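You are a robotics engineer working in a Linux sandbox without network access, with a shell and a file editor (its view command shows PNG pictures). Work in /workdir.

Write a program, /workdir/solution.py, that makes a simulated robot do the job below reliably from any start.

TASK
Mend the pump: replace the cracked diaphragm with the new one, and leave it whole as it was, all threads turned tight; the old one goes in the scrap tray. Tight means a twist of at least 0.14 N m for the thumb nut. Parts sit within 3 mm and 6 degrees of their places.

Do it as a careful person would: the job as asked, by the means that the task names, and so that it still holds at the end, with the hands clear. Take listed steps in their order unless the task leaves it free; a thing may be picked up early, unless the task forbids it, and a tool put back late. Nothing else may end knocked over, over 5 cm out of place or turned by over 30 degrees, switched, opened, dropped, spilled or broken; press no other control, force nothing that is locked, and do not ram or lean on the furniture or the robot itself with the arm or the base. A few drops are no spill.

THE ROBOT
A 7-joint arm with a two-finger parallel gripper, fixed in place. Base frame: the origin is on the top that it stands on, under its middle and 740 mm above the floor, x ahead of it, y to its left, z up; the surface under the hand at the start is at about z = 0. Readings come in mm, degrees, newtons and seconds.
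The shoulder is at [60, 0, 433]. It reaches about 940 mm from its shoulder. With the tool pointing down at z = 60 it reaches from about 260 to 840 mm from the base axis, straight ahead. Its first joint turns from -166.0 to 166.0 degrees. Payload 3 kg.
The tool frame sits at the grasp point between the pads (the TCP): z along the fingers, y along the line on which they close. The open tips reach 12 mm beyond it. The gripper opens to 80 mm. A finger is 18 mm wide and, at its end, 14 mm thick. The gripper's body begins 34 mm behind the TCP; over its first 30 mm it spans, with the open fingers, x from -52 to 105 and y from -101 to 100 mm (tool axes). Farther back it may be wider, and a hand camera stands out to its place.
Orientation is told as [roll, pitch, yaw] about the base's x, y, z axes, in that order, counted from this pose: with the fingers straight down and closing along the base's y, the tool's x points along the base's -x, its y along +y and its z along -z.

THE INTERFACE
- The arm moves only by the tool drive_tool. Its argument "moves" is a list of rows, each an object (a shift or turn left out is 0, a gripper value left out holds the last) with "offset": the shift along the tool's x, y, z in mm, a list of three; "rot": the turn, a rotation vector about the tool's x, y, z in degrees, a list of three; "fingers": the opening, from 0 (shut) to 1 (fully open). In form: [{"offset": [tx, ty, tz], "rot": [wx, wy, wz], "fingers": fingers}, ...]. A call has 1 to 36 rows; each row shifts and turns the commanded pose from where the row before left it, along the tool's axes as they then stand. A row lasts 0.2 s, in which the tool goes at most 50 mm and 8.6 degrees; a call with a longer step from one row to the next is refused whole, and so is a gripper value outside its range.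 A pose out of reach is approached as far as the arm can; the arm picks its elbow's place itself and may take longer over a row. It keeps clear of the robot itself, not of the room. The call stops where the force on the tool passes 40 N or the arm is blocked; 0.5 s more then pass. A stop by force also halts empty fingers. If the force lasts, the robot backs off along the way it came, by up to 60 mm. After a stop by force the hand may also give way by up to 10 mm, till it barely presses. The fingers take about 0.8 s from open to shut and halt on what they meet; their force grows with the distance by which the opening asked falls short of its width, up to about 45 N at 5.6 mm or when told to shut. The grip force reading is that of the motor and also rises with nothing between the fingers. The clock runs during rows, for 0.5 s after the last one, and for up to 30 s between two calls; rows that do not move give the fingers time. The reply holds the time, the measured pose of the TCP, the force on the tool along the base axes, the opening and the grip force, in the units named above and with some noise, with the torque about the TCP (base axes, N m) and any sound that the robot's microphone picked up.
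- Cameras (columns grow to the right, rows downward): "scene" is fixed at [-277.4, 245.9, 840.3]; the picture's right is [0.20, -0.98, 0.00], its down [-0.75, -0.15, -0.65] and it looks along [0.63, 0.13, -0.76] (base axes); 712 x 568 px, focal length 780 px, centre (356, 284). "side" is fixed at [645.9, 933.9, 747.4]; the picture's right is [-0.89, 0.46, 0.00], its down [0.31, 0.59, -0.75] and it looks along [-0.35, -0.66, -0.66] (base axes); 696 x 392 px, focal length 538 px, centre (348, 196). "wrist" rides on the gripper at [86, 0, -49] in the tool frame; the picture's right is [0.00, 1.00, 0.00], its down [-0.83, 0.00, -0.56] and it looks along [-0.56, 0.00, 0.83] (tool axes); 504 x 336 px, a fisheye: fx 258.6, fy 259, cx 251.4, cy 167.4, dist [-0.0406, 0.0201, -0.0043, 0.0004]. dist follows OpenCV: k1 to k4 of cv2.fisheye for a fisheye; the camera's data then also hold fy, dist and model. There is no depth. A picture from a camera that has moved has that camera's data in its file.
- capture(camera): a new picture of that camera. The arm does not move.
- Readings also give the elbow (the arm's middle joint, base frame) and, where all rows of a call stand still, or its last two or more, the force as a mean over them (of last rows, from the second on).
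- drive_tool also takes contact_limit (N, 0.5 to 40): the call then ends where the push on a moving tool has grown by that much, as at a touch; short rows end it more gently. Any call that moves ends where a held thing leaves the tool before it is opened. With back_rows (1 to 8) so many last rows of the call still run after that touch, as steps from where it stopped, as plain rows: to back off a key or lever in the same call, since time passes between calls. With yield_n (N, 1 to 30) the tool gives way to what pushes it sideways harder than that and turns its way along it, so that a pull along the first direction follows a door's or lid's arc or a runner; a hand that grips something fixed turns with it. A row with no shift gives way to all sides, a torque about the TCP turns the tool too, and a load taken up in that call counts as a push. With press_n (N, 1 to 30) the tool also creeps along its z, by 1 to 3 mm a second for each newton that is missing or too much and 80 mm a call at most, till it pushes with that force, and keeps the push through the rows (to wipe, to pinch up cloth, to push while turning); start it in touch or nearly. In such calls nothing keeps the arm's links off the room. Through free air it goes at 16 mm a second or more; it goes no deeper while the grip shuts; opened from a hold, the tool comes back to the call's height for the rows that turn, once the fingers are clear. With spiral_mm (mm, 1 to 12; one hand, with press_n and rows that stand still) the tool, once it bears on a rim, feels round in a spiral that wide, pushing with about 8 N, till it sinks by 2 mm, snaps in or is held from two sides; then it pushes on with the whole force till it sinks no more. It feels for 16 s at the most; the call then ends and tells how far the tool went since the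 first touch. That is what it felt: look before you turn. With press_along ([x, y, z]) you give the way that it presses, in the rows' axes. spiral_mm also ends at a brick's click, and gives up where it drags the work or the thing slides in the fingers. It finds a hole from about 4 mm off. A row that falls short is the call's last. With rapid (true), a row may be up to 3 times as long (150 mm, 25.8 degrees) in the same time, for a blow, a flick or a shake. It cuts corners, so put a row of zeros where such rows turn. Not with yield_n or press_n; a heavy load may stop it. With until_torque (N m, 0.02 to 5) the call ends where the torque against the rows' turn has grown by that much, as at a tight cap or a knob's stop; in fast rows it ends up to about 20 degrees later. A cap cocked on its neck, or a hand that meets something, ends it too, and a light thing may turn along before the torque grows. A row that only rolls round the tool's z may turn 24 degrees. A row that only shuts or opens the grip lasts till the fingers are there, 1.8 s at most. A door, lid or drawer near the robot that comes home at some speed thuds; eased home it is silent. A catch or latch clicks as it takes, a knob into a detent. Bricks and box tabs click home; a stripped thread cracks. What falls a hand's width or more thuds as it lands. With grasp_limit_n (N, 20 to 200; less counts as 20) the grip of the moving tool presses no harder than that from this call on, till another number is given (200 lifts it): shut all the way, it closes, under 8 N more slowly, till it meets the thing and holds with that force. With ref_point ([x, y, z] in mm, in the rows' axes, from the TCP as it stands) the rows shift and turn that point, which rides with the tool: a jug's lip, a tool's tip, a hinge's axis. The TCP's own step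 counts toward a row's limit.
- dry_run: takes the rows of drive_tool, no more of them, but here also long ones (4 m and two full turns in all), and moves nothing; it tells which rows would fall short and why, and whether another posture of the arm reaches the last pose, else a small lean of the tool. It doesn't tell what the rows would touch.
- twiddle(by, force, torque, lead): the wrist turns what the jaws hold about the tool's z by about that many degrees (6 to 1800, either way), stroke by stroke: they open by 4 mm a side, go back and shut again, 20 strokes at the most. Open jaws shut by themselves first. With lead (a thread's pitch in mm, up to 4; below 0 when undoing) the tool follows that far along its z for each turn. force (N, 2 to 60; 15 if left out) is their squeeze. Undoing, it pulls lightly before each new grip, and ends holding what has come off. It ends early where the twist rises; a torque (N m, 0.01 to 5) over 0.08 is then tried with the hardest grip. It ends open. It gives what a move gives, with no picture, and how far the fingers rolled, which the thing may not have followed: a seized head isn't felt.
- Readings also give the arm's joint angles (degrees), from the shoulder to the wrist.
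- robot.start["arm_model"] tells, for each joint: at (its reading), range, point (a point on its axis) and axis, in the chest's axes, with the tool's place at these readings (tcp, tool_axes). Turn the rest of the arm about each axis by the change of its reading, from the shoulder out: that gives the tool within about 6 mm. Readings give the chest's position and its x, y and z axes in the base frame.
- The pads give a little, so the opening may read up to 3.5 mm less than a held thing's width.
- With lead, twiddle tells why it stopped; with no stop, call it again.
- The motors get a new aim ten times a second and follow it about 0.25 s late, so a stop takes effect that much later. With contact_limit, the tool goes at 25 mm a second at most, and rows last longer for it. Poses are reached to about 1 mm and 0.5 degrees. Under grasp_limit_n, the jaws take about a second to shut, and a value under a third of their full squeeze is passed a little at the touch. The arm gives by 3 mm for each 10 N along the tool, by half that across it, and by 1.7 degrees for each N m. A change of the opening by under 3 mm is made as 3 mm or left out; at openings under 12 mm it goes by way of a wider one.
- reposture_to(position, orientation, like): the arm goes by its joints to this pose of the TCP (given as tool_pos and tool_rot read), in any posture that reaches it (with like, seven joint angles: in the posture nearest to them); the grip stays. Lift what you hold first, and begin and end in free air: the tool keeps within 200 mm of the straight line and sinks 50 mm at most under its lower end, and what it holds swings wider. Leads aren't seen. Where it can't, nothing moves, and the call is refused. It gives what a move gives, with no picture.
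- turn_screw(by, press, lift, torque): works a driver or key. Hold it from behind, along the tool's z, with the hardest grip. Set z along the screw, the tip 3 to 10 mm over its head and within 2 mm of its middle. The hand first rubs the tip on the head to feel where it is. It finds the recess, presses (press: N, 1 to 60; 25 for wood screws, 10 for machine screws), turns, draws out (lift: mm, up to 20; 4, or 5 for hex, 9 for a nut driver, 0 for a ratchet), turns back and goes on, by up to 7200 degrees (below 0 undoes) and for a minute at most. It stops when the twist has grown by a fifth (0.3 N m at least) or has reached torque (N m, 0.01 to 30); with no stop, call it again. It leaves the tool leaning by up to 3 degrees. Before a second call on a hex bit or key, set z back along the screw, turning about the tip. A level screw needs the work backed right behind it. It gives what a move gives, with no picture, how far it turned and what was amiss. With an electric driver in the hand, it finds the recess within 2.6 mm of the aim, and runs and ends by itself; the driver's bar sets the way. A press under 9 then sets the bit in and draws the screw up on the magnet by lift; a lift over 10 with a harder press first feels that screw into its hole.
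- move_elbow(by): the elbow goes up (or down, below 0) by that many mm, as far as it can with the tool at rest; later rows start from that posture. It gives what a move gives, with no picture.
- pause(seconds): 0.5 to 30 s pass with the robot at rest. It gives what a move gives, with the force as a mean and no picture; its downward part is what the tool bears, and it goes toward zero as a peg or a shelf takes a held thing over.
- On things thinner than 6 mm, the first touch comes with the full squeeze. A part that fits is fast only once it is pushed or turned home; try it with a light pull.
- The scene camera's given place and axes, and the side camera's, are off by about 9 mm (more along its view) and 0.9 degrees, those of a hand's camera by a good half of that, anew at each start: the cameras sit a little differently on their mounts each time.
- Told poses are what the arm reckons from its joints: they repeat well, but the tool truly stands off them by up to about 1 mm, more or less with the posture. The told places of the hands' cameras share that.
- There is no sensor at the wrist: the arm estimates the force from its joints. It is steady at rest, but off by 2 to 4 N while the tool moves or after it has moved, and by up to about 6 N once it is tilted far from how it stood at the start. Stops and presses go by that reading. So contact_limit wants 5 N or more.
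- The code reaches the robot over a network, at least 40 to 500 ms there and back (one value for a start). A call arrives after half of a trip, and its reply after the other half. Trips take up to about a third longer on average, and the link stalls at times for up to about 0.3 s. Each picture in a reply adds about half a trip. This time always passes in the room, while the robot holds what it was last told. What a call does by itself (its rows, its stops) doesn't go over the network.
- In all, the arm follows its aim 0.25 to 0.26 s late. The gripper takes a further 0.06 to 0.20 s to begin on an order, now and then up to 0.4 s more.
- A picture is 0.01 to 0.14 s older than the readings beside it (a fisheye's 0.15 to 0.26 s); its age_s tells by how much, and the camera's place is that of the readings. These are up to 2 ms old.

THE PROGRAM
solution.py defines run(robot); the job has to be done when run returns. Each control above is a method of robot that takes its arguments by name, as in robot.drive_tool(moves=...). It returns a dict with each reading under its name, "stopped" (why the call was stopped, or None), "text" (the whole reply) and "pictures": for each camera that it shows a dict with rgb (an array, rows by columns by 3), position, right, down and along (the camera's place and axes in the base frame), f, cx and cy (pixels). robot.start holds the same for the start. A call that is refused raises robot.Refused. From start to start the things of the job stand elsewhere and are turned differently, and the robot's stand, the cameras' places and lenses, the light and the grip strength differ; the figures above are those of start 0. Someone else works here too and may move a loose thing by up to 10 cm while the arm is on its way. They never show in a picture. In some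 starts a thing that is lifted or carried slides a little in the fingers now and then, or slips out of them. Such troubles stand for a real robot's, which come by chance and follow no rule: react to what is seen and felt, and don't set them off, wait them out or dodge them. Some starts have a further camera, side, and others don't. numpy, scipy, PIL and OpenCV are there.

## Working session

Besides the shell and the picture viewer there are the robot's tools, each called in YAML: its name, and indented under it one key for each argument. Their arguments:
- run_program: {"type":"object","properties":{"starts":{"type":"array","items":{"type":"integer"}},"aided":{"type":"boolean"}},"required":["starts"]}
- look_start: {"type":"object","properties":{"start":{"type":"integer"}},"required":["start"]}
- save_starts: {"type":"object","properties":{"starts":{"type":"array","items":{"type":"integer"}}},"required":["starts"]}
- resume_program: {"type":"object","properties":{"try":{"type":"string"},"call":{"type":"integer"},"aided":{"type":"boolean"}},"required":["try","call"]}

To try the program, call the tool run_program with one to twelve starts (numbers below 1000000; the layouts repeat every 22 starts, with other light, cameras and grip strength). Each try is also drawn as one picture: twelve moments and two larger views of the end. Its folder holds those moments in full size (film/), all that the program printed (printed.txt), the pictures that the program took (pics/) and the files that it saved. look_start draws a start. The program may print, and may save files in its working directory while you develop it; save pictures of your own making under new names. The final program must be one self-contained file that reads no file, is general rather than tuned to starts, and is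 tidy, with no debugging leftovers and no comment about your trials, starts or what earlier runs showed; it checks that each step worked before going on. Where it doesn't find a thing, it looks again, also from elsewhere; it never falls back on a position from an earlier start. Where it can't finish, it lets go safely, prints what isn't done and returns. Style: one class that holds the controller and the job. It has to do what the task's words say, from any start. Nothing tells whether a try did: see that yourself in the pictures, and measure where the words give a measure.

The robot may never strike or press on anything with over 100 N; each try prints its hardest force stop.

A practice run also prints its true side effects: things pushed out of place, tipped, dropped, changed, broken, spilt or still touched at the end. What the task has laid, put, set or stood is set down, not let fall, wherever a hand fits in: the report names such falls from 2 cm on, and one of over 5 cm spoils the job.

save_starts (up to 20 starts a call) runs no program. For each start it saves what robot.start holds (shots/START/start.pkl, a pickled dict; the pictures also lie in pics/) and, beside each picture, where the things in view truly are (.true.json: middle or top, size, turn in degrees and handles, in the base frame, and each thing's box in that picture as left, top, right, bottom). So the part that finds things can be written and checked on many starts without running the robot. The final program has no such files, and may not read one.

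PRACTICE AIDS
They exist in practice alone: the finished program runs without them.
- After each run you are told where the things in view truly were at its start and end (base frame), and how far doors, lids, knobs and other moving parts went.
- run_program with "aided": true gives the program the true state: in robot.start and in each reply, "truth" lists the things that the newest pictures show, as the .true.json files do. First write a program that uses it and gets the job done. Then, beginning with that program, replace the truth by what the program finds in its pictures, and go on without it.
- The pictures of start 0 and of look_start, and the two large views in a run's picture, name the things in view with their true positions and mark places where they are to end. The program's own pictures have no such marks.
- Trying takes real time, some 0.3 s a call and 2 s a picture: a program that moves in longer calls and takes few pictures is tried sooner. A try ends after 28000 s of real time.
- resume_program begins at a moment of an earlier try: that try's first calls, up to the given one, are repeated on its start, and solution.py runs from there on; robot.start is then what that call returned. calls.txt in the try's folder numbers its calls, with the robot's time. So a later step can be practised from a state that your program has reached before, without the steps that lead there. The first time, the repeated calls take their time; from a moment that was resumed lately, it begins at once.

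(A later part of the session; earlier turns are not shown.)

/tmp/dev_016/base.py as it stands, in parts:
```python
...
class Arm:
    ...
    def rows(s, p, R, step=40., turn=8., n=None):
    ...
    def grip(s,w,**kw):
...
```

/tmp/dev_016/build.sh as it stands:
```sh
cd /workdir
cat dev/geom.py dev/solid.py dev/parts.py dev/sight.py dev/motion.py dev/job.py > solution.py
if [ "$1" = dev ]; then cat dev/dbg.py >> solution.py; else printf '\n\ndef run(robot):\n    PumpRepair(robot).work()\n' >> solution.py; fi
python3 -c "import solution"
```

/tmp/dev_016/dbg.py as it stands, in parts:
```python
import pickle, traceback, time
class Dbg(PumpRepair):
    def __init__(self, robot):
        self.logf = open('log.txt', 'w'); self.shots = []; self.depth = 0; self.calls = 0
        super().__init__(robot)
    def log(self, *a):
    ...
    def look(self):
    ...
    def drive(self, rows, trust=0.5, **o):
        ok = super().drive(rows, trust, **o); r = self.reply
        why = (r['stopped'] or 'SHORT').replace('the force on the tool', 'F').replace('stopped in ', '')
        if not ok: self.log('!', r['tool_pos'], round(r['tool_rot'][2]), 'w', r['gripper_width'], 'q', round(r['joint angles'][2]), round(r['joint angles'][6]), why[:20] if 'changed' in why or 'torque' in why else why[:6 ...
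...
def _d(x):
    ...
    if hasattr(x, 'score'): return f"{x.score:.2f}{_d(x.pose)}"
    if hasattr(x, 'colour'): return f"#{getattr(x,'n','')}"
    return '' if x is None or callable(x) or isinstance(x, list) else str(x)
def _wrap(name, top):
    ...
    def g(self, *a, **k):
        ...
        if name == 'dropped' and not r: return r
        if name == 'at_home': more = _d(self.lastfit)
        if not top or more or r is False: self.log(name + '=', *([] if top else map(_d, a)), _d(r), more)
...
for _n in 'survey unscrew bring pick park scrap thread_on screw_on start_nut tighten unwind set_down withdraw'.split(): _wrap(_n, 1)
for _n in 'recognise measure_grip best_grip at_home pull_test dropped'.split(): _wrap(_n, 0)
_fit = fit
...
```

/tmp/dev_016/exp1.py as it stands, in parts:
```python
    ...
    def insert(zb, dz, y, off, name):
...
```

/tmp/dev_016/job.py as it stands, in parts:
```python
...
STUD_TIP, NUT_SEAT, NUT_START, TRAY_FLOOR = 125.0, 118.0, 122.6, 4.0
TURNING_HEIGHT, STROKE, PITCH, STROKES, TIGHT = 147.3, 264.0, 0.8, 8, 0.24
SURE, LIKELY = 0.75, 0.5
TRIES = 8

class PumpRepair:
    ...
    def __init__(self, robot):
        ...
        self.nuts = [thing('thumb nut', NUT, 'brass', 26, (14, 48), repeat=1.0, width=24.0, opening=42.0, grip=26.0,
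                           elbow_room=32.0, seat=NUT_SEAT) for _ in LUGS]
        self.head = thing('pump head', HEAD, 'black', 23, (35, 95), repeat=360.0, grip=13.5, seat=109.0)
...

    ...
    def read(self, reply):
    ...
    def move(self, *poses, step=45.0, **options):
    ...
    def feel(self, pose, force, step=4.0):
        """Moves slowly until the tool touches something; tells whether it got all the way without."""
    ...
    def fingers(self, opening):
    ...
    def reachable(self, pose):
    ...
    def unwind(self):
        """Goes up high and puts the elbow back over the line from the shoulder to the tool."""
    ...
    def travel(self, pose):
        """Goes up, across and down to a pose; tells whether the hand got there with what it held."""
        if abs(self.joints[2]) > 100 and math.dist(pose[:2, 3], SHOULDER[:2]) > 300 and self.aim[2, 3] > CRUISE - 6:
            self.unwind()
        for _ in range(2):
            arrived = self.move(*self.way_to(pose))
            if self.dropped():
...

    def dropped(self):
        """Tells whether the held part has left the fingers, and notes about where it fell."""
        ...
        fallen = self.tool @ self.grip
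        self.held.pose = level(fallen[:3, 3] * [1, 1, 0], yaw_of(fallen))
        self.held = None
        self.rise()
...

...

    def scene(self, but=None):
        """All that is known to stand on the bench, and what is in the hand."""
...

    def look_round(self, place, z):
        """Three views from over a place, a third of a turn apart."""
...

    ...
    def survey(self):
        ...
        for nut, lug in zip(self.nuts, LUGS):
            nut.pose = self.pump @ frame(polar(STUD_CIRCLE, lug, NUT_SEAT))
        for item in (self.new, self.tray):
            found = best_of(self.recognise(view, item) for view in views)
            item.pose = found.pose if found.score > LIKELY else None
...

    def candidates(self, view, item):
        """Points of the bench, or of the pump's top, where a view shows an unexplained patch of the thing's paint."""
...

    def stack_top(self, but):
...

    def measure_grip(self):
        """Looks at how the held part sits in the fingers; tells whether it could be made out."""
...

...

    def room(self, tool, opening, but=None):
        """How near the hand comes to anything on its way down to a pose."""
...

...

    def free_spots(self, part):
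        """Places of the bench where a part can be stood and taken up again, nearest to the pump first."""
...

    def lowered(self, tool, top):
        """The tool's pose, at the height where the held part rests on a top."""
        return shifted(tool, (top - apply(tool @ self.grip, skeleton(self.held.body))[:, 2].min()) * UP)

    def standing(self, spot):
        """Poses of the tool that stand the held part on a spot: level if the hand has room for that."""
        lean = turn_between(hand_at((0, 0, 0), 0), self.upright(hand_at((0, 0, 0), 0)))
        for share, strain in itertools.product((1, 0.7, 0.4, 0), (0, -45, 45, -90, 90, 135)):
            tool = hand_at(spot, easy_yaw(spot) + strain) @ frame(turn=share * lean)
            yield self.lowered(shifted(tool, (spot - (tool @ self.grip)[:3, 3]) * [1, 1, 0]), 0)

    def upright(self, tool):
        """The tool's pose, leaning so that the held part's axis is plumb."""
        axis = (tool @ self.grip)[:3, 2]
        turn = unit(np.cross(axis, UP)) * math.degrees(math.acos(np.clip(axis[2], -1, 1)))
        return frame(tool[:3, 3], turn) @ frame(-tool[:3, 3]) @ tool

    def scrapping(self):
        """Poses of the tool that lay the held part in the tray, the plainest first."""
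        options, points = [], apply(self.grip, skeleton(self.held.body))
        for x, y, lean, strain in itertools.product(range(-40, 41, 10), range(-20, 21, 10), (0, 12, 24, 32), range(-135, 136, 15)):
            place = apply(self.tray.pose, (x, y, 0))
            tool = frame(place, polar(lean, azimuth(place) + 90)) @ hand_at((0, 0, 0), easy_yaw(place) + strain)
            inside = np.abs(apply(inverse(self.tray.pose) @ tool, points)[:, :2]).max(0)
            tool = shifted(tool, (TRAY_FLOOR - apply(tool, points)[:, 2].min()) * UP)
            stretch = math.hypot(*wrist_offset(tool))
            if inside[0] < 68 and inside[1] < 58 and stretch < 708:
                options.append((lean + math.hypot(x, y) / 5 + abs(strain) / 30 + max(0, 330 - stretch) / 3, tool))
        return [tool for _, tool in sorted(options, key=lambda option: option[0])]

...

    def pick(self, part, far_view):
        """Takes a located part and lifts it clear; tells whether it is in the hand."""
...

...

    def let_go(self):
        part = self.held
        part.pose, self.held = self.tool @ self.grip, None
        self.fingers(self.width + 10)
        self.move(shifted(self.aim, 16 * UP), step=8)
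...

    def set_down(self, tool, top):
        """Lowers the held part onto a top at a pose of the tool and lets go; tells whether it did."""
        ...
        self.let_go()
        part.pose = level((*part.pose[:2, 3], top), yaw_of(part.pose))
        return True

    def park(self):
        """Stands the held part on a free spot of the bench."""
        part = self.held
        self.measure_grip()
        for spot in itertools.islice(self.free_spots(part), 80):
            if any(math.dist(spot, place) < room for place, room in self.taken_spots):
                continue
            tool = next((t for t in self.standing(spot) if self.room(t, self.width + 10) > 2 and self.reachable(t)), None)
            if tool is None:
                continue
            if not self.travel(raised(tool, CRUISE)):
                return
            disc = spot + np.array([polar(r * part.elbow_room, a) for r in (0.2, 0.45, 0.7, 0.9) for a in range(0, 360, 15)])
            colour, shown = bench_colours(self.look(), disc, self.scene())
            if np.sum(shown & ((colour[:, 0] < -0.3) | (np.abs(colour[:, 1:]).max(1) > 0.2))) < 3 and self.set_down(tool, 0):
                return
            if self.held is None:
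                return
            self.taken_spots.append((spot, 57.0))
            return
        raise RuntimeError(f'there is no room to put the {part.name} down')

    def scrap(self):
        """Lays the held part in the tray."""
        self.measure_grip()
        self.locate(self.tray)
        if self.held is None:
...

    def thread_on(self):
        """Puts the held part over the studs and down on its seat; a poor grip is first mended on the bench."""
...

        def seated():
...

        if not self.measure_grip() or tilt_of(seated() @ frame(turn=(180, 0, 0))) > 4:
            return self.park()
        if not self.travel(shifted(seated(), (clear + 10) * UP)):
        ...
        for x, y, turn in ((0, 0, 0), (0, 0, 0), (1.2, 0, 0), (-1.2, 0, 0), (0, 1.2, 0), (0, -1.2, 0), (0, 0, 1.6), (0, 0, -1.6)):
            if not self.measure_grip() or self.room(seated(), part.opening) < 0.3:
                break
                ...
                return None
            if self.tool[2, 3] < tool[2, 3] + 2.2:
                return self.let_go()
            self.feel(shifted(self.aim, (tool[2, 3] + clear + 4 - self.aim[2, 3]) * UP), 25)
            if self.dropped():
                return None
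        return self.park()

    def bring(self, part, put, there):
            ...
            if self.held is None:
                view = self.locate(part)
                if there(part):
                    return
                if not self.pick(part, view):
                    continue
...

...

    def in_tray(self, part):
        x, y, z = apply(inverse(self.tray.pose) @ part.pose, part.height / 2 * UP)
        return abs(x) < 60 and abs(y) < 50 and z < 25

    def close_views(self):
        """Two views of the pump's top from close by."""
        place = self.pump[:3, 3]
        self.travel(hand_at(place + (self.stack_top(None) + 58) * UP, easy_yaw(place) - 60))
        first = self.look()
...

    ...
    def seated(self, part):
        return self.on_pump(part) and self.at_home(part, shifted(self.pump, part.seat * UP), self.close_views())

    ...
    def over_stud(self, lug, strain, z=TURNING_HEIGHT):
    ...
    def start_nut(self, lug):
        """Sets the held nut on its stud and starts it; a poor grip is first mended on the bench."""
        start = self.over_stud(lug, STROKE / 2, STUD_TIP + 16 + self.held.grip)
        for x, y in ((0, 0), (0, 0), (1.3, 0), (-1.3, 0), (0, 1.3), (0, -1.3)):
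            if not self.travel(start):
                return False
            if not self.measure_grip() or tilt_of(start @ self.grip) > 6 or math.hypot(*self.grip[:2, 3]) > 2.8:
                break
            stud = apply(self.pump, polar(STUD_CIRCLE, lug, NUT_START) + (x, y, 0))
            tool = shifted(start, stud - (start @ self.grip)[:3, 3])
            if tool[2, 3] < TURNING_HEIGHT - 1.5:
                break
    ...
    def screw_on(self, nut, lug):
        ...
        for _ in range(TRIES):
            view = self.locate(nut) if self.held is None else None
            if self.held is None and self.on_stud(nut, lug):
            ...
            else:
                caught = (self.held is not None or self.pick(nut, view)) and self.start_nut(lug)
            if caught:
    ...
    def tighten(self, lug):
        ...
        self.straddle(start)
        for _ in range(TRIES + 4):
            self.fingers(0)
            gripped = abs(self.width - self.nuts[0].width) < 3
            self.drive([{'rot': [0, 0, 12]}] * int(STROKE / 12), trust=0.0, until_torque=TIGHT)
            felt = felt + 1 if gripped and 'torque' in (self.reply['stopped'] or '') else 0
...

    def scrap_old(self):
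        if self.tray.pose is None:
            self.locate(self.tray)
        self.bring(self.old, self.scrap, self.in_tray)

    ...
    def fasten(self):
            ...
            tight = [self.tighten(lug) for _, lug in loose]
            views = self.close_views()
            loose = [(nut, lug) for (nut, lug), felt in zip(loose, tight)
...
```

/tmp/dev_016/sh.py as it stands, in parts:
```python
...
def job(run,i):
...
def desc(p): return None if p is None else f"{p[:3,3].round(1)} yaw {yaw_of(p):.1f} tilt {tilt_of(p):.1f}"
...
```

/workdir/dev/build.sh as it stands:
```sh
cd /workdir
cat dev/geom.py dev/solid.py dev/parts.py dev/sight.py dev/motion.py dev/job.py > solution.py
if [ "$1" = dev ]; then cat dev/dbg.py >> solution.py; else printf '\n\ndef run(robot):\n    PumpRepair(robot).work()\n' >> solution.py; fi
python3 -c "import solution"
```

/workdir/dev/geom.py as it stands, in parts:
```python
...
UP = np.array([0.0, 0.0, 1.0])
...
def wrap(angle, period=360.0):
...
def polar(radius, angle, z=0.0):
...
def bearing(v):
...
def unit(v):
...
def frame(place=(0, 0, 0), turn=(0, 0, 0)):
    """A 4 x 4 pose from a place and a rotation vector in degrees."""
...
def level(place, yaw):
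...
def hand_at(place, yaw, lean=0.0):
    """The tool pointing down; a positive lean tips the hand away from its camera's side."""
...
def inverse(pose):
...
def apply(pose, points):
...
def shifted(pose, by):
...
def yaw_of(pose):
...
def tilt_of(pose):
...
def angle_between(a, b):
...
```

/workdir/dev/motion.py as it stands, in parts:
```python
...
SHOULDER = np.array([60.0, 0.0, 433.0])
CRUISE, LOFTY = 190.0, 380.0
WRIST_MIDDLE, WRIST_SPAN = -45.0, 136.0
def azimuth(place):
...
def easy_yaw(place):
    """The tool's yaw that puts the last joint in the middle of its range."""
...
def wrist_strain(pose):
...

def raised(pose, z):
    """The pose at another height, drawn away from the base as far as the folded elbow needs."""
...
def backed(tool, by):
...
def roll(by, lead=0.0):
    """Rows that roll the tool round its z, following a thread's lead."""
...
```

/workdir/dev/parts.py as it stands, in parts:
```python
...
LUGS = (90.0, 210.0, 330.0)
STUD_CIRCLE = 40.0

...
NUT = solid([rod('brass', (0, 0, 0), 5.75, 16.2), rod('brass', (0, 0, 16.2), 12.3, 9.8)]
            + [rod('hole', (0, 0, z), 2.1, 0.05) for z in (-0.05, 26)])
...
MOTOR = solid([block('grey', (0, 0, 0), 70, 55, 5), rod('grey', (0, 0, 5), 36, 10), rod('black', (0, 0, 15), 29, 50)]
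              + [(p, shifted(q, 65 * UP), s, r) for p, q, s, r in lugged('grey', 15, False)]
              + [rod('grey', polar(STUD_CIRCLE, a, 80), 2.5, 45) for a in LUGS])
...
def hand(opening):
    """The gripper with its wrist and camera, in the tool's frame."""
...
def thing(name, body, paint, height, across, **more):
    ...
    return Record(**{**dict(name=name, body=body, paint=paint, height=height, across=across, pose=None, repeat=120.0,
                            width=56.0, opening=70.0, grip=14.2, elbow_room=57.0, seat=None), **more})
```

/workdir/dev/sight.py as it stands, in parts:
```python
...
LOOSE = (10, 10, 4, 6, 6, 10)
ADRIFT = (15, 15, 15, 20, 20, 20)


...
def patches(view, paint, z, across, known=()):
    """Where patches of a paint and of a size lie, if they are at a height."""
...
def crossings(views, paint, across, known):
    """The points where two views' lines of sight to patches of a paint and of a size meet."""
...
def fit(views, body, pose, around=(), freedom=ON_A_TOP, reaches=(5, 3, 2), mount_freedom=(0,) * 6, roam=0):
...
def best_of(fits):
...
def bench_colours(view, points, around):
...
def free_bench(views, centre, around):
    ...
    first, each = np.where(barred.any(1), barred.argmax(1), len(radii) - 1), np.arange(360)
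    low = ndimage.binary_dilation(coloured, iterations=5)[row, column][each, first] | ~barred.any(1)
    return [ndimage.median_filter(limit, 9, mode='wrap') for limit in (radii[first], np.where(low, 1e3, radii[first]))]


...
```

```bash
cd /workdir; python3 - <<'E'
s=open('dev/job.py').read()
def cut(a,b,new):
    global s
    i=s.index(a); j=s.index(b,i); s=s[:i]+new+s[j:]
def rep(a,b):
    global s
    assert a in s, a
    s=s.replace(a,b)
rep("SURE, LIKELY = 0.75, 0.5\nTRIES = 8","LIKELY, TRIES = 0.5, 12")
rep("""                           elbow_room=32.0, seat=NUT_SEAT) for _ in LUGS]""","""                           elbow_room=32.0, seat=NUT_SEAT, sure=0.88) for _ in LUGS]""")
rep("""        self.held.pose = level(fallen[:3, 3] * [1, 1, 0], yaw_of(fallen))
""","""        self.held.pose, self.held.astray = level(fallen[:3, 3] * [1, 1, 0], yaw_of(fallen)), True
""")
cut("    def scene(","    def look_round",'''    def scene(self, *but):
        """All that is known to stand on the bench, and what is in the hand."""
        placed = [(item.body, self.tool @ self.grip if item is self.held else item.pose)
                  for item in self.things if item.pose is not None and not any(item is other for other in but)]
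        return [(MOTOR, self.pump), *placed]

''')
rep("best_of(self.recognise(view, item) for view in views)","best_of(self.recognise([view], item) for view in views)")
cut("    def candidates","    def measure_grip",'''    def candidates(self, views, item):
        """Points of the bench where views show an unexplained patch of the thing's paint."""
        places, centre = [], self.pump[:3, 3]
        for view in views:
            for place in patches(view, item.paint, item.height / 2, item.across, self.scene(item)):
                in_bounds = math.dist(place, centre) < 600 and (self.ground is None or margin(self.ground, centre, place) > -70)
                if in_bounds and all(math.dist(place[:2], other[:2]) > 15 for other in places):
                    places.append(place * [1, 1, 0])
        return places

    def on_pump(self, item):
        return item.pose is not None and item.pose[2, 3] > 60 and math.dist(item.pose[:2, 3], self.pump[:2, 3]) < 65

    def stud_poses(self, part):
        """The ways in which a part may hang or sit on the studs."""
        if part.body is NUT:
            return [self.pump @ frame(polar(STUD_CIRCLE, lug, NUT_START)) for lug in LUGS]
        return [self.pump @ level(z * UP, turn) for z in np.arange(part.seat, STUD_TIP + 3, 4)
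                for turn in np.arange(0, part.repeat, 60)]

    def recognise(self, views, item):
        """The best fit of a thing in views: where it was, on the studs, or wherever its paint shows."""
        around, fits = self.scene(item), []
        if item.pose is not None:
            fits.append(search(views, item.body, [item.pose], around, roam=8))
        for place in self.candidates(views, item):
            fits.append(search(views, item.body, resting_poses(item, place), around, roam=30 if item is self.tray else 14))
        if item.seat is not None and len(views) == 2:
            fits.append(search(views, item.body, self.stud_poses(item), around, roam=4, freedom=LOOSE))
            if best_of(fits).score < item.sure:
                lodged = best_of(search(views, item.body, any_poses(item, middle), around, roam=10, freedom=ADRIFT)
                                 for middle in crossings(views, item.paint, item.across, around)[:4])
                if lodged.weight > 1.25 * best_of(fits).weight:
                    return lodged
        return best_of(fits)

    def views_over(self, place):
        """Takes two views of a place, one by one, from the travelling height and not across the pump."""
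        out, from_pump = math.dist(place[:2], SHOULDER[:2]), place[:2] - self.pump[:2, 3]
        stand = SHOULDER * [1, 1, 0] + polar(np.clip(out, 300, 740), azimuth(place), CRUISE)
        yaw = yaw_of(self.aim)
        if out > 740 or out < 280:
            yaw = azimuth(place) + 180 * (out > 740)
        elif 25 < np.linalg.norm(from_pump) < 140:
            yaw = bearing(from_pump) + 180
        strain = np.clip(wrap(yaw - easy_yaw(stand)), -WRIST_SPAN, WRIST_SPAN)
        self.travel(hand_at(stand, easy_yaw(stand) + strain))
        yield self.look()
        self.drive(roll(math.copysign(80, strain)) + [{}])
        yield self.look()

    def places_to_try(self, item):
        """Where to look for a thing: where it was, at the pump, then at whatever views from high up show of its paint."""
        if item.pose is not None:
            yield item.pose[:3, 3]
            yield self.pump[:3, 3]
        for x, y in ((0, 0), (0, -130), (230, -60), (-230, -60)):
            stand = apply(self.pump, (x, y, 0))
            if 280 < math.dist(stand[:2], SHOULDER[:2]) < 740:
                places = self.candidates(self.look_round(stand, LOFTY), item)
                yield from [place for place in sorted(places, key=lambda p: math.dist(p, stand))
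                            if margin(self.walls, self.pump[:3, 3], place) > 0][:5]

    def locate(self, item):
        """Finds where a thing lies now, and gives the views that showed it."""
        for place in self.places_to_try(item):
            for _ in range(3):
                taking = self.views_over(place)
                views = [next(taking)]
                known = item.pose is not None and not item.astray
                found = search(views, item.body, [item.pose] if known else [], self.scene(item), roam=8)
                if found.score < item.sure:
                    views.append(next(taking))
                    found = self.recognise(views, item)
                if found.score < LIKELY:
                    break
                if math.dist(found.pose[:2, 3], place[:2]) < 45:
                    item.pose, item.astray = squared(item, found.pose), False
                    return views
                place, item.astray = found.pose[:3, 3], True
        raise RuntimeError(f'the {item.name} is not to be found')

''')
cut("    def room(","    def free_spots",'''    def room(self, poses, opening, but=None):
        """How near the hand comes to anything in these poses of the tool."""
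        body, centre, placed = hand(round(opening)), self.pump[:3, 3], self.scene(but, self.held)
        things, marks = joined(placed), np.concatenate([apply(pose, skeleton(other)) for other, pose in placed])
        points = skeleton(body)
        tips = points[:, 2] > -1
        least = np.inf
        for tool in poses:
            at, wrist = apply(tool, points), wrist_place(tool)[None]
            least = min(least, (at[:, 2] + 3 * tips).min(), distances(things, at[tips]).min(),
                        distances(body, apply(inverse(tool), marks)).min(), distances(things, wrist)[0] - 70,
                        (margin(self.walls, centre, at) + WALL_SLANT * at[:, 2]).min(),
                        margin(self.walls, centre, wrist)[0] + WALL_SLANT * wrist[0, 2] - 60)
            if least < 0:
                break
        return least

    def room_to_lay(self, tool):
        return self.room([raised(tool, tool[2, 3] + rise) for rise in (0, 20, 45, 90, 150)], self.width + 10)

    def nut_grips(self, nut):
        """Grips on a nut with their openings and costs; the best leave it least to turn before it stands."""
        axis, points = nut.pose[:3, 2], apply(nut.pose, skeleton(NUT))
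        for turn, lean in itertools.product(range(0, 360, 15), (0, 12, -12, 24, -24, 35, 45)):
            tool = backed(hand_at(apply(nut.pose, NUT_HEAD * UP), bearing(axis) + turn, lean), nut.grip - NUT_HEAD)
            across = apply(inverse(tool), points)[:, 1]
            tool = tool @ frame((0, (across.max() + across.min()) / 2, 0))
            lowest = apply(tool, [(9, 0, 12), (-9, 0, 12)])[:, 2].min()
            x, y, z = axis @ tool[:3, :3]
            needed = math.degrees(math.atan2(x, -z))
            cost = 90 * abs(y) + 0.3 * abs(needed) + 0.3 * abs(lean) + max(0, needed - 50, -28 - needed)
            yield shifted(tool, max(0, points[:, 2].min() + 1.5 - lowest) * UP), np.ptp(across) + 12, cost

    def plate_grips(self, part):
        """Grips across the body of a lugged part, between its lugs and off the head's ports."""
        for turn, lean in itertools.product(range(30, 390, 60), (0,) if self.on_pump(part) else (0, 10, -10, 20, -20, 30)):
            if part is not self.head or turn % 180 != 90:
                tool = part.pose @ hand_at((part.grip + 9 * abs(math.sin(math.radians(lean)))) * UP, turn, lean)
                awkward = abs(wrist_strain(self.seating(part, inverse(tool) @ part.pose))) > WRIST_SPAN
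                yield tool, part.opening, 0.7 * abs(lean) + 3 * (turn % 120 != 30) + 30 * awkward

    def best_grip(self, part):
        """The tool's pose and opening for taking a part, clear of its neighbours."""
        grips = self.nut_grips(part) if part.body is NUT else self.plate_grips(part)
        grips = sorted(((cost + abs(wrist_strain(tool)) / 40, tool, opening) for tool, opening, cost in grips
                        if abs(wrist_strain(tool)) < WRIST_SPAN + 14), key=lambda grip: grip[0])
        best = None
        for cost, tool, opening in grips:
            if best is not None and cost - 10 >= best[0]:
                break
            hover = backed(tool, 45)
            poses = [backed(tool, by) for by in (0, 12, 26, 45)] + [raised(hover, hover[2, 3] + rise) for rise in (40, 100)]
            room = self.room(poses, opening, part)
            cost -= min(room, 10)
            if room > 0.5 and (best is None or cost < best[0] - 0.5) and self.reachable(tool):
                best = cost, tool, opening
        if best is None:
            raise RuntimeError(f'the {part.name} lies where the hand cannot take it')
        return best[1:]

    def seating(self, part, grip):
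        """The tool's pose that seats a part so held: as it was, or for the new one as is easiest on the wrist."""
        turns = (0, 120, 240) if part is self.new else (0,)
        return min((self.pump @ level(part.seat * UP, turn) @ inverse(grip) for turn in turns),
                   key=lambda pose: abs(wrist_strain(pose)))

''')
cut("    def lowered","    def scrapping",'''    def lowered(self, tool, top):
        """The tool's pose, at the height where the held part rests on a top."""
        return rested(self.held.body, tool @ self.grip, top) @ inverse(self.grip)

    def stances(self):
        """Leans of the tool for standing the held part on the bench: as upright as the bench allows, then less."""
        axis = self.grip[:3, 2]
        about, points = unit(np.cross(axis, -UP)), skeleton(hand(round(self.width)))
        for lean in np.arange(min(angle_between(axis, -UP), 60), -3, -2):
            tool = self.lowered(hand_at((0, 0, 0), 0) @ frame(turn=lean * about), 0)
            if (apply(tool, points)[:, 2] + 3 * (points[:, 2] > -1)).min() > 2.5:
                break
        return [frame(turn=share * lean * about) for share in ((1, 0.8, 0.4, 0) if lean > 6 else (1,))]

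    def standing(self):
        """Spots of the bench, with the poses of the tool that stand the held part on them, the best first."""
        spots = list(itertools.islice(self.free_spots(self.held), 120))
        for stance in self.stances():
            for spot in spots[:10] + spots[10::4]:
                for strain in (0, -45, 45, -90, 90, -135, 135):
                    tool = hand_at(spot, easy_yaw(spot) + strain) @ stance
                    tool = self.lowered(shifted(tool, (spot - (tool @ self.grip)[:3, 3]) * [1, 1, 0]), 0)
                    if self.room_to_lay(tool) > 2 and self.reachable(tool):
                        return spot, tool
        raise RuntimeError(f'there is no room to put the {self.held.name} down')

''')
rep('"""Spots of the bench, with the poses of the tool that stand the held part on them, the best first."""','"""A free spot of the bench, and the pose of the tool that stands the held part on it."""')
rep("(0, 12, 24, 32), range(-135, 136, 15))","(0, 12, -12, 24, -24, 32), range(-135, 136, 15))")
rep("options.append((lean + math.hypot","options.append((abs(lean) + math.hypot")
cut("    def pick(","    def let_go",'''    def pick(self, part, far_views):
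        """Takes a located part and lifts it clear; tells whether it is in the hand."""
        tool, opening = self.best_grip(part)
        part.astray = True
        self.fingers(opening)
        if not self.travel(backed(tool, 45)):
            return False
        view, around = self.look(), self.scene(part)
        found = fit([*far_views, view], part.body, part.pose, around, LOOSE)
        if (fit([view], part.body, found.pose, around, (0.5,) * 6, (2,)).score < LIKELY
                or angle_between(found.pose[:3, 2], part.pose[:3, 2]) > 15):
            return False
        mend = correction(part, part.pose, found.pose)
        tool, part.pose = mend @ tool, mend @ part.pose
        self.move(backed(tool, 28), step=15)
        self.feel(tool, 10, step=5)
        if math.dist(self.tool[:3, 3], tool[:3, 3]) < 3:
            self.fingers(0)
            if 9 < self.width < 35 if part.body is NUT else abs(self.width - part.width) < 4:
                self.held, self.grip = part, inverse(self.tool) @ part.pose
                return self.lift_off()
            self.fingers(opening)
        self.move(backed(self.aim, 45), step=10)
        return False

    def lift_off(self):
        """Draws the held part back until it is clear of the studs or of what it lay among."""
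        bottom = (self.aim @ self.grip)[2, 3]
        way = 35.0 if tilt_of(self.aim) < 172 else max(12.0, STUD_TIP + 6 - bottom if bottom > 60 else 0)
        free = self.feel(backed(self.aim, way), 25, step=5)
        if self.dropped():
            return False
        if not free:
            self.let_go()
        return free

''')
rep("""        part.pose = level((*part.pose[:2, 3], top), yaw_of(part.pose))
        return True
""","""        part.pose, part.astray = level((*part.pose[:2, 3], top), yaw_of(part.pose)), tilt_of(part.pose) > 8
        return True
""")
rep("""        part.pose, self.held = self.tool @ self.grip, None
        self.fingers(self.width + 10)""","""        part.pose, part.astray, self.held = self.tool @ self.grip, True, None
        self.fingers(self.width + 10)""")
cut("    def park(","    def thread_on",'''    def park(self):
        """Stands the held part on a spot of the bench that is seen to be free."""
        self.measure_grip()
        while self.held is not None:
            part, (spot, tool) = self.held, self.standing()
            if self.travel(raised(tool, CRUISE)):
                disc = spot + np.array([polar(r * part.elbow_room, a) for r in (0.2, 0.45, 0.7, 0.9) for a in range(0, 360, 15)])
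                colour, shown = bench_colours(self.look(), disc, self.scene())
                if np.sum(shown & ((colour[:, 0] < -0.3) | (np.abs(colour[:, 1:]).max(1) > 0.2))) < 3:
                    self.set_down(tool, 0)
            if self.held is not None:
                self.taken_spots.append((spot, 25.0))

    def scrap(self):
        """Lays the held part in the tray."""
        self.locate(self.tray)
        if self.held is None:
            return
        self.measure_grip()
        roomy = (tool for tool in self.scrapping() if self.room_to_lay(tool) > 2)
        tool = next((tool for tool in itertools.islice(roomy, 150) if self.reachable(tool)), None)
        if tool is None:
            raise RuntimeError('the hand does not reach into the scrap tray')
        self.set_down(tool, TRAY_FLOOR)

''')
rep("""        if not self.measure_grip() or tilt_of(seated() @ frame(turn=(180, 0, 0))) > 4:
""","""        if not self.measure_grip() or tilt_of(seated()) < 176 or abs(wrist_strain(seated())) > WRIST_SPAN + 14:
""")
rep("self.room(seated(), part.opening) < 0.3","self.room([seated()], self.width + 10) < 0.3")
rep("""            if self.tool[2, 3] < tool[2, 3] + 2.2:
                return self.let_go()
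""","""            if self.tool[2, 3] < tool[2, 3] + 2.2:
                self.let_go()
                part.astray = False
                return None
""")
rep("""                view = self.locate(part)
                if there(part):
                    return
                if not self.pick(part, view):""","""                views = self.locate(part)
                if there(part):
                    return
                if not self.pick(part, views):""")
cut("    def in_tray","    def close_views",'''    def in_tray(self, part):
        if self.on_pump(part):
            return False
        self.locate(self.tray)
        x, y, z = apply(inverse(self.tray.pose) @ part.pose, part.height / 2 * UP)
        return abs(x) < 55 and abs(y) < 45 and z < 16

''')
rep("place + (self.stack_top(None) + 58) * UP","place + z * UP")
rep("def close_views(self):","def close_views(self, z):")
rep("shifted(self.pump, part.seat * UP), self.close_views())","shifted(self.pump, part.seat * UP), self.close_views(165))")
rep("views = self.close_views()","views = self.close_views(CRUISE)")
rep("""        start = self.over_stud(lug, STROKE / 2, STUD_TIP + 16 + self.held.grip)
        for x, y in ((0, 0), (0, 0), (1.3, 0), (-1.3, 0), (0, 1.3), (0, -1.3)):
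            if not self.travel(start):
                return False
            if not self.measure_grip() or tilt_of(start @ self.grip) > 6 or math.hypot(*self.grip[:2, 3]) > 2.8:
                break
""","""        start = self.over_stud(lug, STROKE / 2, STUD_TIP + 16 + self.held.grip)
        for x, y in ((0, 0), (0, 0), (1.3, 0), (-1.3, 0), (0, 1.3), (0, -1.3)):
            if tilt_of(start @ self.grip) > 10:
                break
            if not self.travel(start):
                return False
            if not self.measure_grip() or tilt_of(start @ self.grip) > 6 or math.hypot(*self.grip[:2, 3]) > 2.8:
                break
""")
rep("""            view = self.locate(nut) if""","""            views = self.locate(nut) if""")
rep("self.pick(nut, view))","self.pick(nut, views))")
rep("        for _ in range(TRIES + 4):\n","        for stroke in range(TRIES):\n")
rep("until_torque=TIGHT)","until_torque=TIGHT if stroke < 4 else TIGHT_ENOUGH)")
rep("TURNING_HEIGHT, STROKE, PITCH, STROKES, TIGHT = 147.3, 264.0, 0.8, 8, 0.24","NUT_HEAD, WALL_SLANT = 21.0, 0.35\nTURNING_HEIGHT, STROKE, PITCH, STROKES = 147.3, 264.0, 0.8, 8\nTIGHT, TIGHT_ENOUGH = 0.23, 0.17")
rep("""    def scrap_old(self):
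        if self.tray.pose is None:
            self.locate(self.tray)
""","""    def scrap_old(self):
""")
rep("self.unwind()\n        return False\n","self.unwind()\n        return False\n")
rep("""        nut.pose = self.pump @ frame(polar(STUD_CIRCLE, lug, NUT_SEAT))
                return""","""        nut.pose = self.pump @ frame(polar(STUD_CIRCLE, lug, NUT_SEAT))
                return""")
open('dev/job.py','w').write(s)

s=open('dev/parts.py').read()
rep("seat=None), **more})","seat=None, sure=0.72, astray=False), **more})")
open('dev/parts.py','w').write(s+'\n')
s=open('dev/motion.py').read()
rep('''def raised(''','''def wrist_place(pose):
    """About where the forearm joins the wrist."""
    hub, axis = apply(pose, (0, 0, -210)), pose[:3, 2]
    inward = SHOULDER + 250 * UP - hub
    return hub + 88 * unit(inward - (inward @ axis) * axis)


def raised(''')
open('dev/motion.py','w').write(s)
s=open('dev/sight.py').read()
rep(" | ~barred.any(1)\n"," | ~barred.any(1)\n    low |= np.linalg.norm(centre[:2] + rays[each, first], axis=1) < STAND_REACH\n")
rep("ADRIFT = (15, 15, 15, 20, 20, 20)","ADRIFT = (15, 15, 15, 20, 20, 20)\nSTAND_REACH = 290.0")
s+='''def squared(item, pose):
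    """A found pose, freed of a slight tilt and counted in the way round that is nearest to the thing's last."""
    if tilt_of(pose) < 4:
        pose = level(pose[:3, 3], yaw_of(pose))
    if item.pose is None:
        return pose
    return pose @ frame(turn=item.repeat * round(wrap(yaw_of(item.pose) - yaw_of(pose)) / item.repeat) * UP)


def correction(item, pose, seen):
    """The shift and the turn about the vertical that bring a thing's pose to where it is seen."""
    if item.body is not NUT:
        spin = wrap(yaw_of(seen) - yaw_of(pose))
    else:
        spin = wrap(bearing(seen[:3, 2]) - bearing(pose[:3, 2])) if 30 < tilt_of(pose) < 150 else 0.0
    before, after = (apply(p, (NUT_HEAD if item.body is NUT else item.height / 2) * UP) for p in (pose, seen))
    if abs(after[2] - before[2]) < 1.5:
        after[2] = before[2]
    return level(after, spin) @ frame(-before)


'''
open('dev/sight.py','w').write(s)
s=open('dev/job.py').read()
rep("NUT_HEAD, WALL_SLANT = 21.0, 0.35","WALL_SLANT = 0.35")
open('dev/job.py','w').write(s)
s=open('dev/parts.py').read()
rep("STUD_CIRCLE = 40.0","STUD_CIRCLE, NUT_HEAD = 40.0, 21.0")
open('dev/parts.py','w').write(s)
s=open('dev/dbg.py').read()
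rep("    if hasattr(x, 'colour')","    if isinstance(x, tuple): return ' '.join(map(_d, x))\n    if isinstance(x, float): return f'{x:.0f}'\n    if isinstance(x, list) and x and hasattr(x[0], 'colour'): return ''.join(map(_d, x))\n    if hasattr(x, 'colour')")
rep("'recognise measure_grip","'locate recognise measure_grip")
rep("        if name == 'at_home'","        if name == 'locate': more = _d(a[0].pose)\n        if name == 'at_home'")
rep("        ok = super().drive(rows, trust, **o); r = self.reply\n","""        if CLUMSY and self.held is not None and not o and len(rows) > 4 and not any('fingers' in x for x in rows) and abs(rows[0].get('rot', [0, 0, 0])[2]) < 10 and self.rng.random() < CLUMSY and self.drops < 6:
            k = self.rng.integers(0, min(len(rows), 30) - 1); rows = [dict(x) for x in rows[:k + 3]] + [{}] * 2; rows[k]['fingers'] = (self.width + 8) / 80
            super().drive(rows, trust); super().drive([{'fingers': 0}]); self.log('CLUMSY', self.held.name, self.reply['tool_pos']); self.drops += 1
            return False
        ok = super().drive(rows, trust, **o); r = self.reply
""")
rep("self.calls = 0\n","self.drops = 0; self.rng = np.random.default_rng(int(np.asarray(robot.start['pictures']['wrist']['rgb'], float).sum()))\n")
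rep("class Dbg(","CLUMSY = 0.0\nclass Dbg(")
open('dev/dbg.py','w').write(s)
E
sh dev/build.sh dev
cat > /tmp/t8.py <<'E'
import sys; sys.path.insert(0,'/workdir/dev')
from sh import *
import time
def T(f,*a):
    t=time.time(); r=f(*a); print(f'[{time.time()-t:.1f}s]',end=' '); return r
for run,idx,k in (('016_start13',[62,63],1),('016_start13',[61,63],1),('016_start16',[71],2),('015_start16',[78,79],1),('015_start5',[61,63],0)):
    try: j=job(run,idx[-1])
    except Exception as e: print(run,e); continue
    it=j.things[k]; V=[view(run,i) for i in idx]; f=T(j.recognise,V,it); print(run,f'{f.score:.2f}',desc(f.pose),apply(f.pose,(0,0,13)),[(t['centre'],t.get('tilt')) for t in V[-1].s['truth'] if t['name']=='thumb nut'])
    it.pose=squared(it,f.pose); tool,op=T(j.best_grip,it); print('grip',desc(tool),round(op),round(wrist_strain(tool)))
    j.held=it; j.grip=inverse(tool)@it.pose; j.width=24; sp,t2=T(j.standing); print('stand',desc(t2),'->',desc(t2@j.grip))
E
python3 /tmp/t8.py; sed -i 's/g=j.best_grip(j.new); print(.*/g=j.best_grip(j.new)[0]; print(round(S.wrist_strain(g)),round(180-S.tilt_of(g)),round(j.room([g],70,j.new),1),f"{time.time()-t:.1f}s")/' /tmp/t7.py; python3 /tmp/t7.py
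```

```text
[0.6s] 016_start13 0.95 [448.3 562.6   5.3] yaw -34.2 tilt 68.0 [441.55 552.66  10.21] [([315.0, 393.0, 131.0], 0), ([441.0, 552.0, 10.0], 69), ([177.0, 372.0, 13.0], 0)]
[0.1s] grip [437.4 546.5  18.2] yaw 55.8 tilt 180.0 37 -45
[0.3s] stand [377.7 524.9  24.8] yaw 13.7 tilt 128.0 -> [379.5 525.3   1.6] yaw -80.5 tilt 16.0
[0.9s] 016_start13 0.63 [446.7 556.7  12. ] yaw -34.7 tilt 90.0 [439.31 546.01  12.  ] [([315.0, 393.0, 131.0], 0), ([441.0, 552.0, 10.0], 69), ([177.0, 372.0, 13.0], 0)]
[0.1s] grip [434.8 539.4  17. ] yaw 55.3 tilt 180.0 37 -45
[0.3s] stand [374.5 517.1  23. ] yaw 58.7 tilt 130.0 -> [379.5 525.3   3.7] yaw -35.2 tilt 40.0
[0.3s] 016_start16 0.96 [ 319.9 -221.3    5.3] yaw -239.9 tilt 68.0 [ 330.32 -215.23   10.21] [([450.0, -45.0, 131.0], 0), ([415.0, -105.0, 131.0], 0), ([330.0, -215.0, 10.0], 69)]
[0.1s] grip [ 338.5 -210.5   17.8] yaw 30.1 tilt 156.0 37 22
[0.1s] stand [ 612.1 -116.1   26.1] yaw 77.9 tilt 150.0 -> [ 611.5 -118.6    1.4] yaw 45.6 tilt 14.0
[2.1s] 015_start16 0.98 [451.8 -46.3 119.7] yaw -0.4 tilt 1.0 [451.68 -46.1  132.66] [([450.0, -45.0, 130.0], 0), ([488.0, -108.0, 157.0], 0), ([485.0, -105.0, 131.0], 0)]
[0.7s] grip [451.8 -46.3 145.7] yaw 90.0 tilt 180.0 37 52
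[0.0s] stand [ 611.7 -118.4   26. ] yaw 32.9 tilt 180.0 -> [ 611.7 -118.4    0. ] yaw -236.6 tilt 0.0
[2.6s] 015_start5 0.99 [500.5  55.  122.6] yaw -12.5 tilt 0.2 [500.48  55.08 135.6 ] [([500.0, 55.0, 135.0], 0), ([368.0, -84.0, 13.0], 0), ([425.0, -130.0, 13.0], 0)]
[0.2s] grip [500.5  55.  148.6] yaw 90.0 tilt 180.0 36 38
[0.0s] stand [665.4  20.8  26. ] yaw 47.0 tilt 180.0 -> [665.4  20.8   0. ] yaw -20.5 tilt 0.0
0 1.6s new (array([ 0.1, -1.8]), 0.1) tray (array([-4. , -3.4]), -0.9) -47 0 5.2 0.1s
1 1.6s new (array([-0.3, -1. ]), 0.3) tray (array([6.2, 0.7]), -0.2) 52 0 5.2 0.1s
6 1.7s new (array([-1.6, -1.4]), 0.2) tray (array([ 2.8, -0.3]), 0.5) 11 0 5.2 0.1s
8 1.5s new (array([ 0.6, -0. ]), -0.7) tray (array([-3. , -2.3]), 0.3) 17 0 5.2 0.1s
14 1.8s new (array([0.7, 2.4]), 0.6) tray (array([-2.7, -3.2]), -0.9) 39 10 5.3 0.2s
16 1.5s new (array([0.6, 0.5]), -0.2) tray (array([4. , 1.6]), 1.8) -1 0 5.2 0.2s
18 1.6s new (array([2. , 1.4]), 0.4) tray (array([0.7, 7.4]), 0.6) -59 0 5.2 0.2s
```

```bash
cd /workdir; python3 - <<'E'
s=open('dev/job.py').read()
def rep(a,b):
    global s
    assert a in s, a
    s=s.replace(a,b)
rep("""            return [self.pump @ frame(polar(STUD_CIRCLE, lug, NUT_START)) for lug in LUGS]
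""","""            poses = [self.pump @ frame(polar(STUD_CIRCLE, lug, NUT_START)) for lug in LUGS]
            return [pose for pose in poses if not self.taken(part, pose)]
""")
rep('''    def stud_poses''','''    def taken(self, item, pose):
        """Tells whether a nut is taken for another one."""
        return pose is not None and item.body is NUT and any(
            nut is not item and math.dist(apply(nut.pose, NUT_HEAD * UP), apply(pose, NUT_HEAD * UP)) < 15 for nut in self.nuts)

    def stud_poses''')
rep("""                lodged = best_of(search(views, item.body, any_poses(item, middle), around, roam=10, freedom=ADRIFT)
                                 for middle in crossings(views, item.paint, item.across, around)[:4])
                if lodged.weight > 1.25 * best_of(fits).weight:
                    return lodged
        return best_of(fits)
""","""                for middle in crossings(views, item.paint, item.across, around)[:4]:
                    fits.append(search(views, item.body, any_poses(item, middle), around, roam=10, freedom=ADRIFT))
                    fits[-1].weight *= 0.8
        return best_of(found for found in fits if not self.taken(item, found.pose))
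""")
open('dev/job.py','w').write(s)
E
sh dev/build.sh dev; python3 /tmp/t8.py | grep 015_start16; rm -rf runs/00[3-7]_* runs/009_* runs/010_*
```

```text
[4.3s] 015_start16 0.92 [ 488.8 -107.8  186.4] yaw 0.8 tilt 178.9 [ 488.59 -107.74  173.41] [([450.0, -45.0, 130.0], 0), ([488.0, -108.0, 157.0], 0), ([485.0, -105.0, 131.0], 0)]
```

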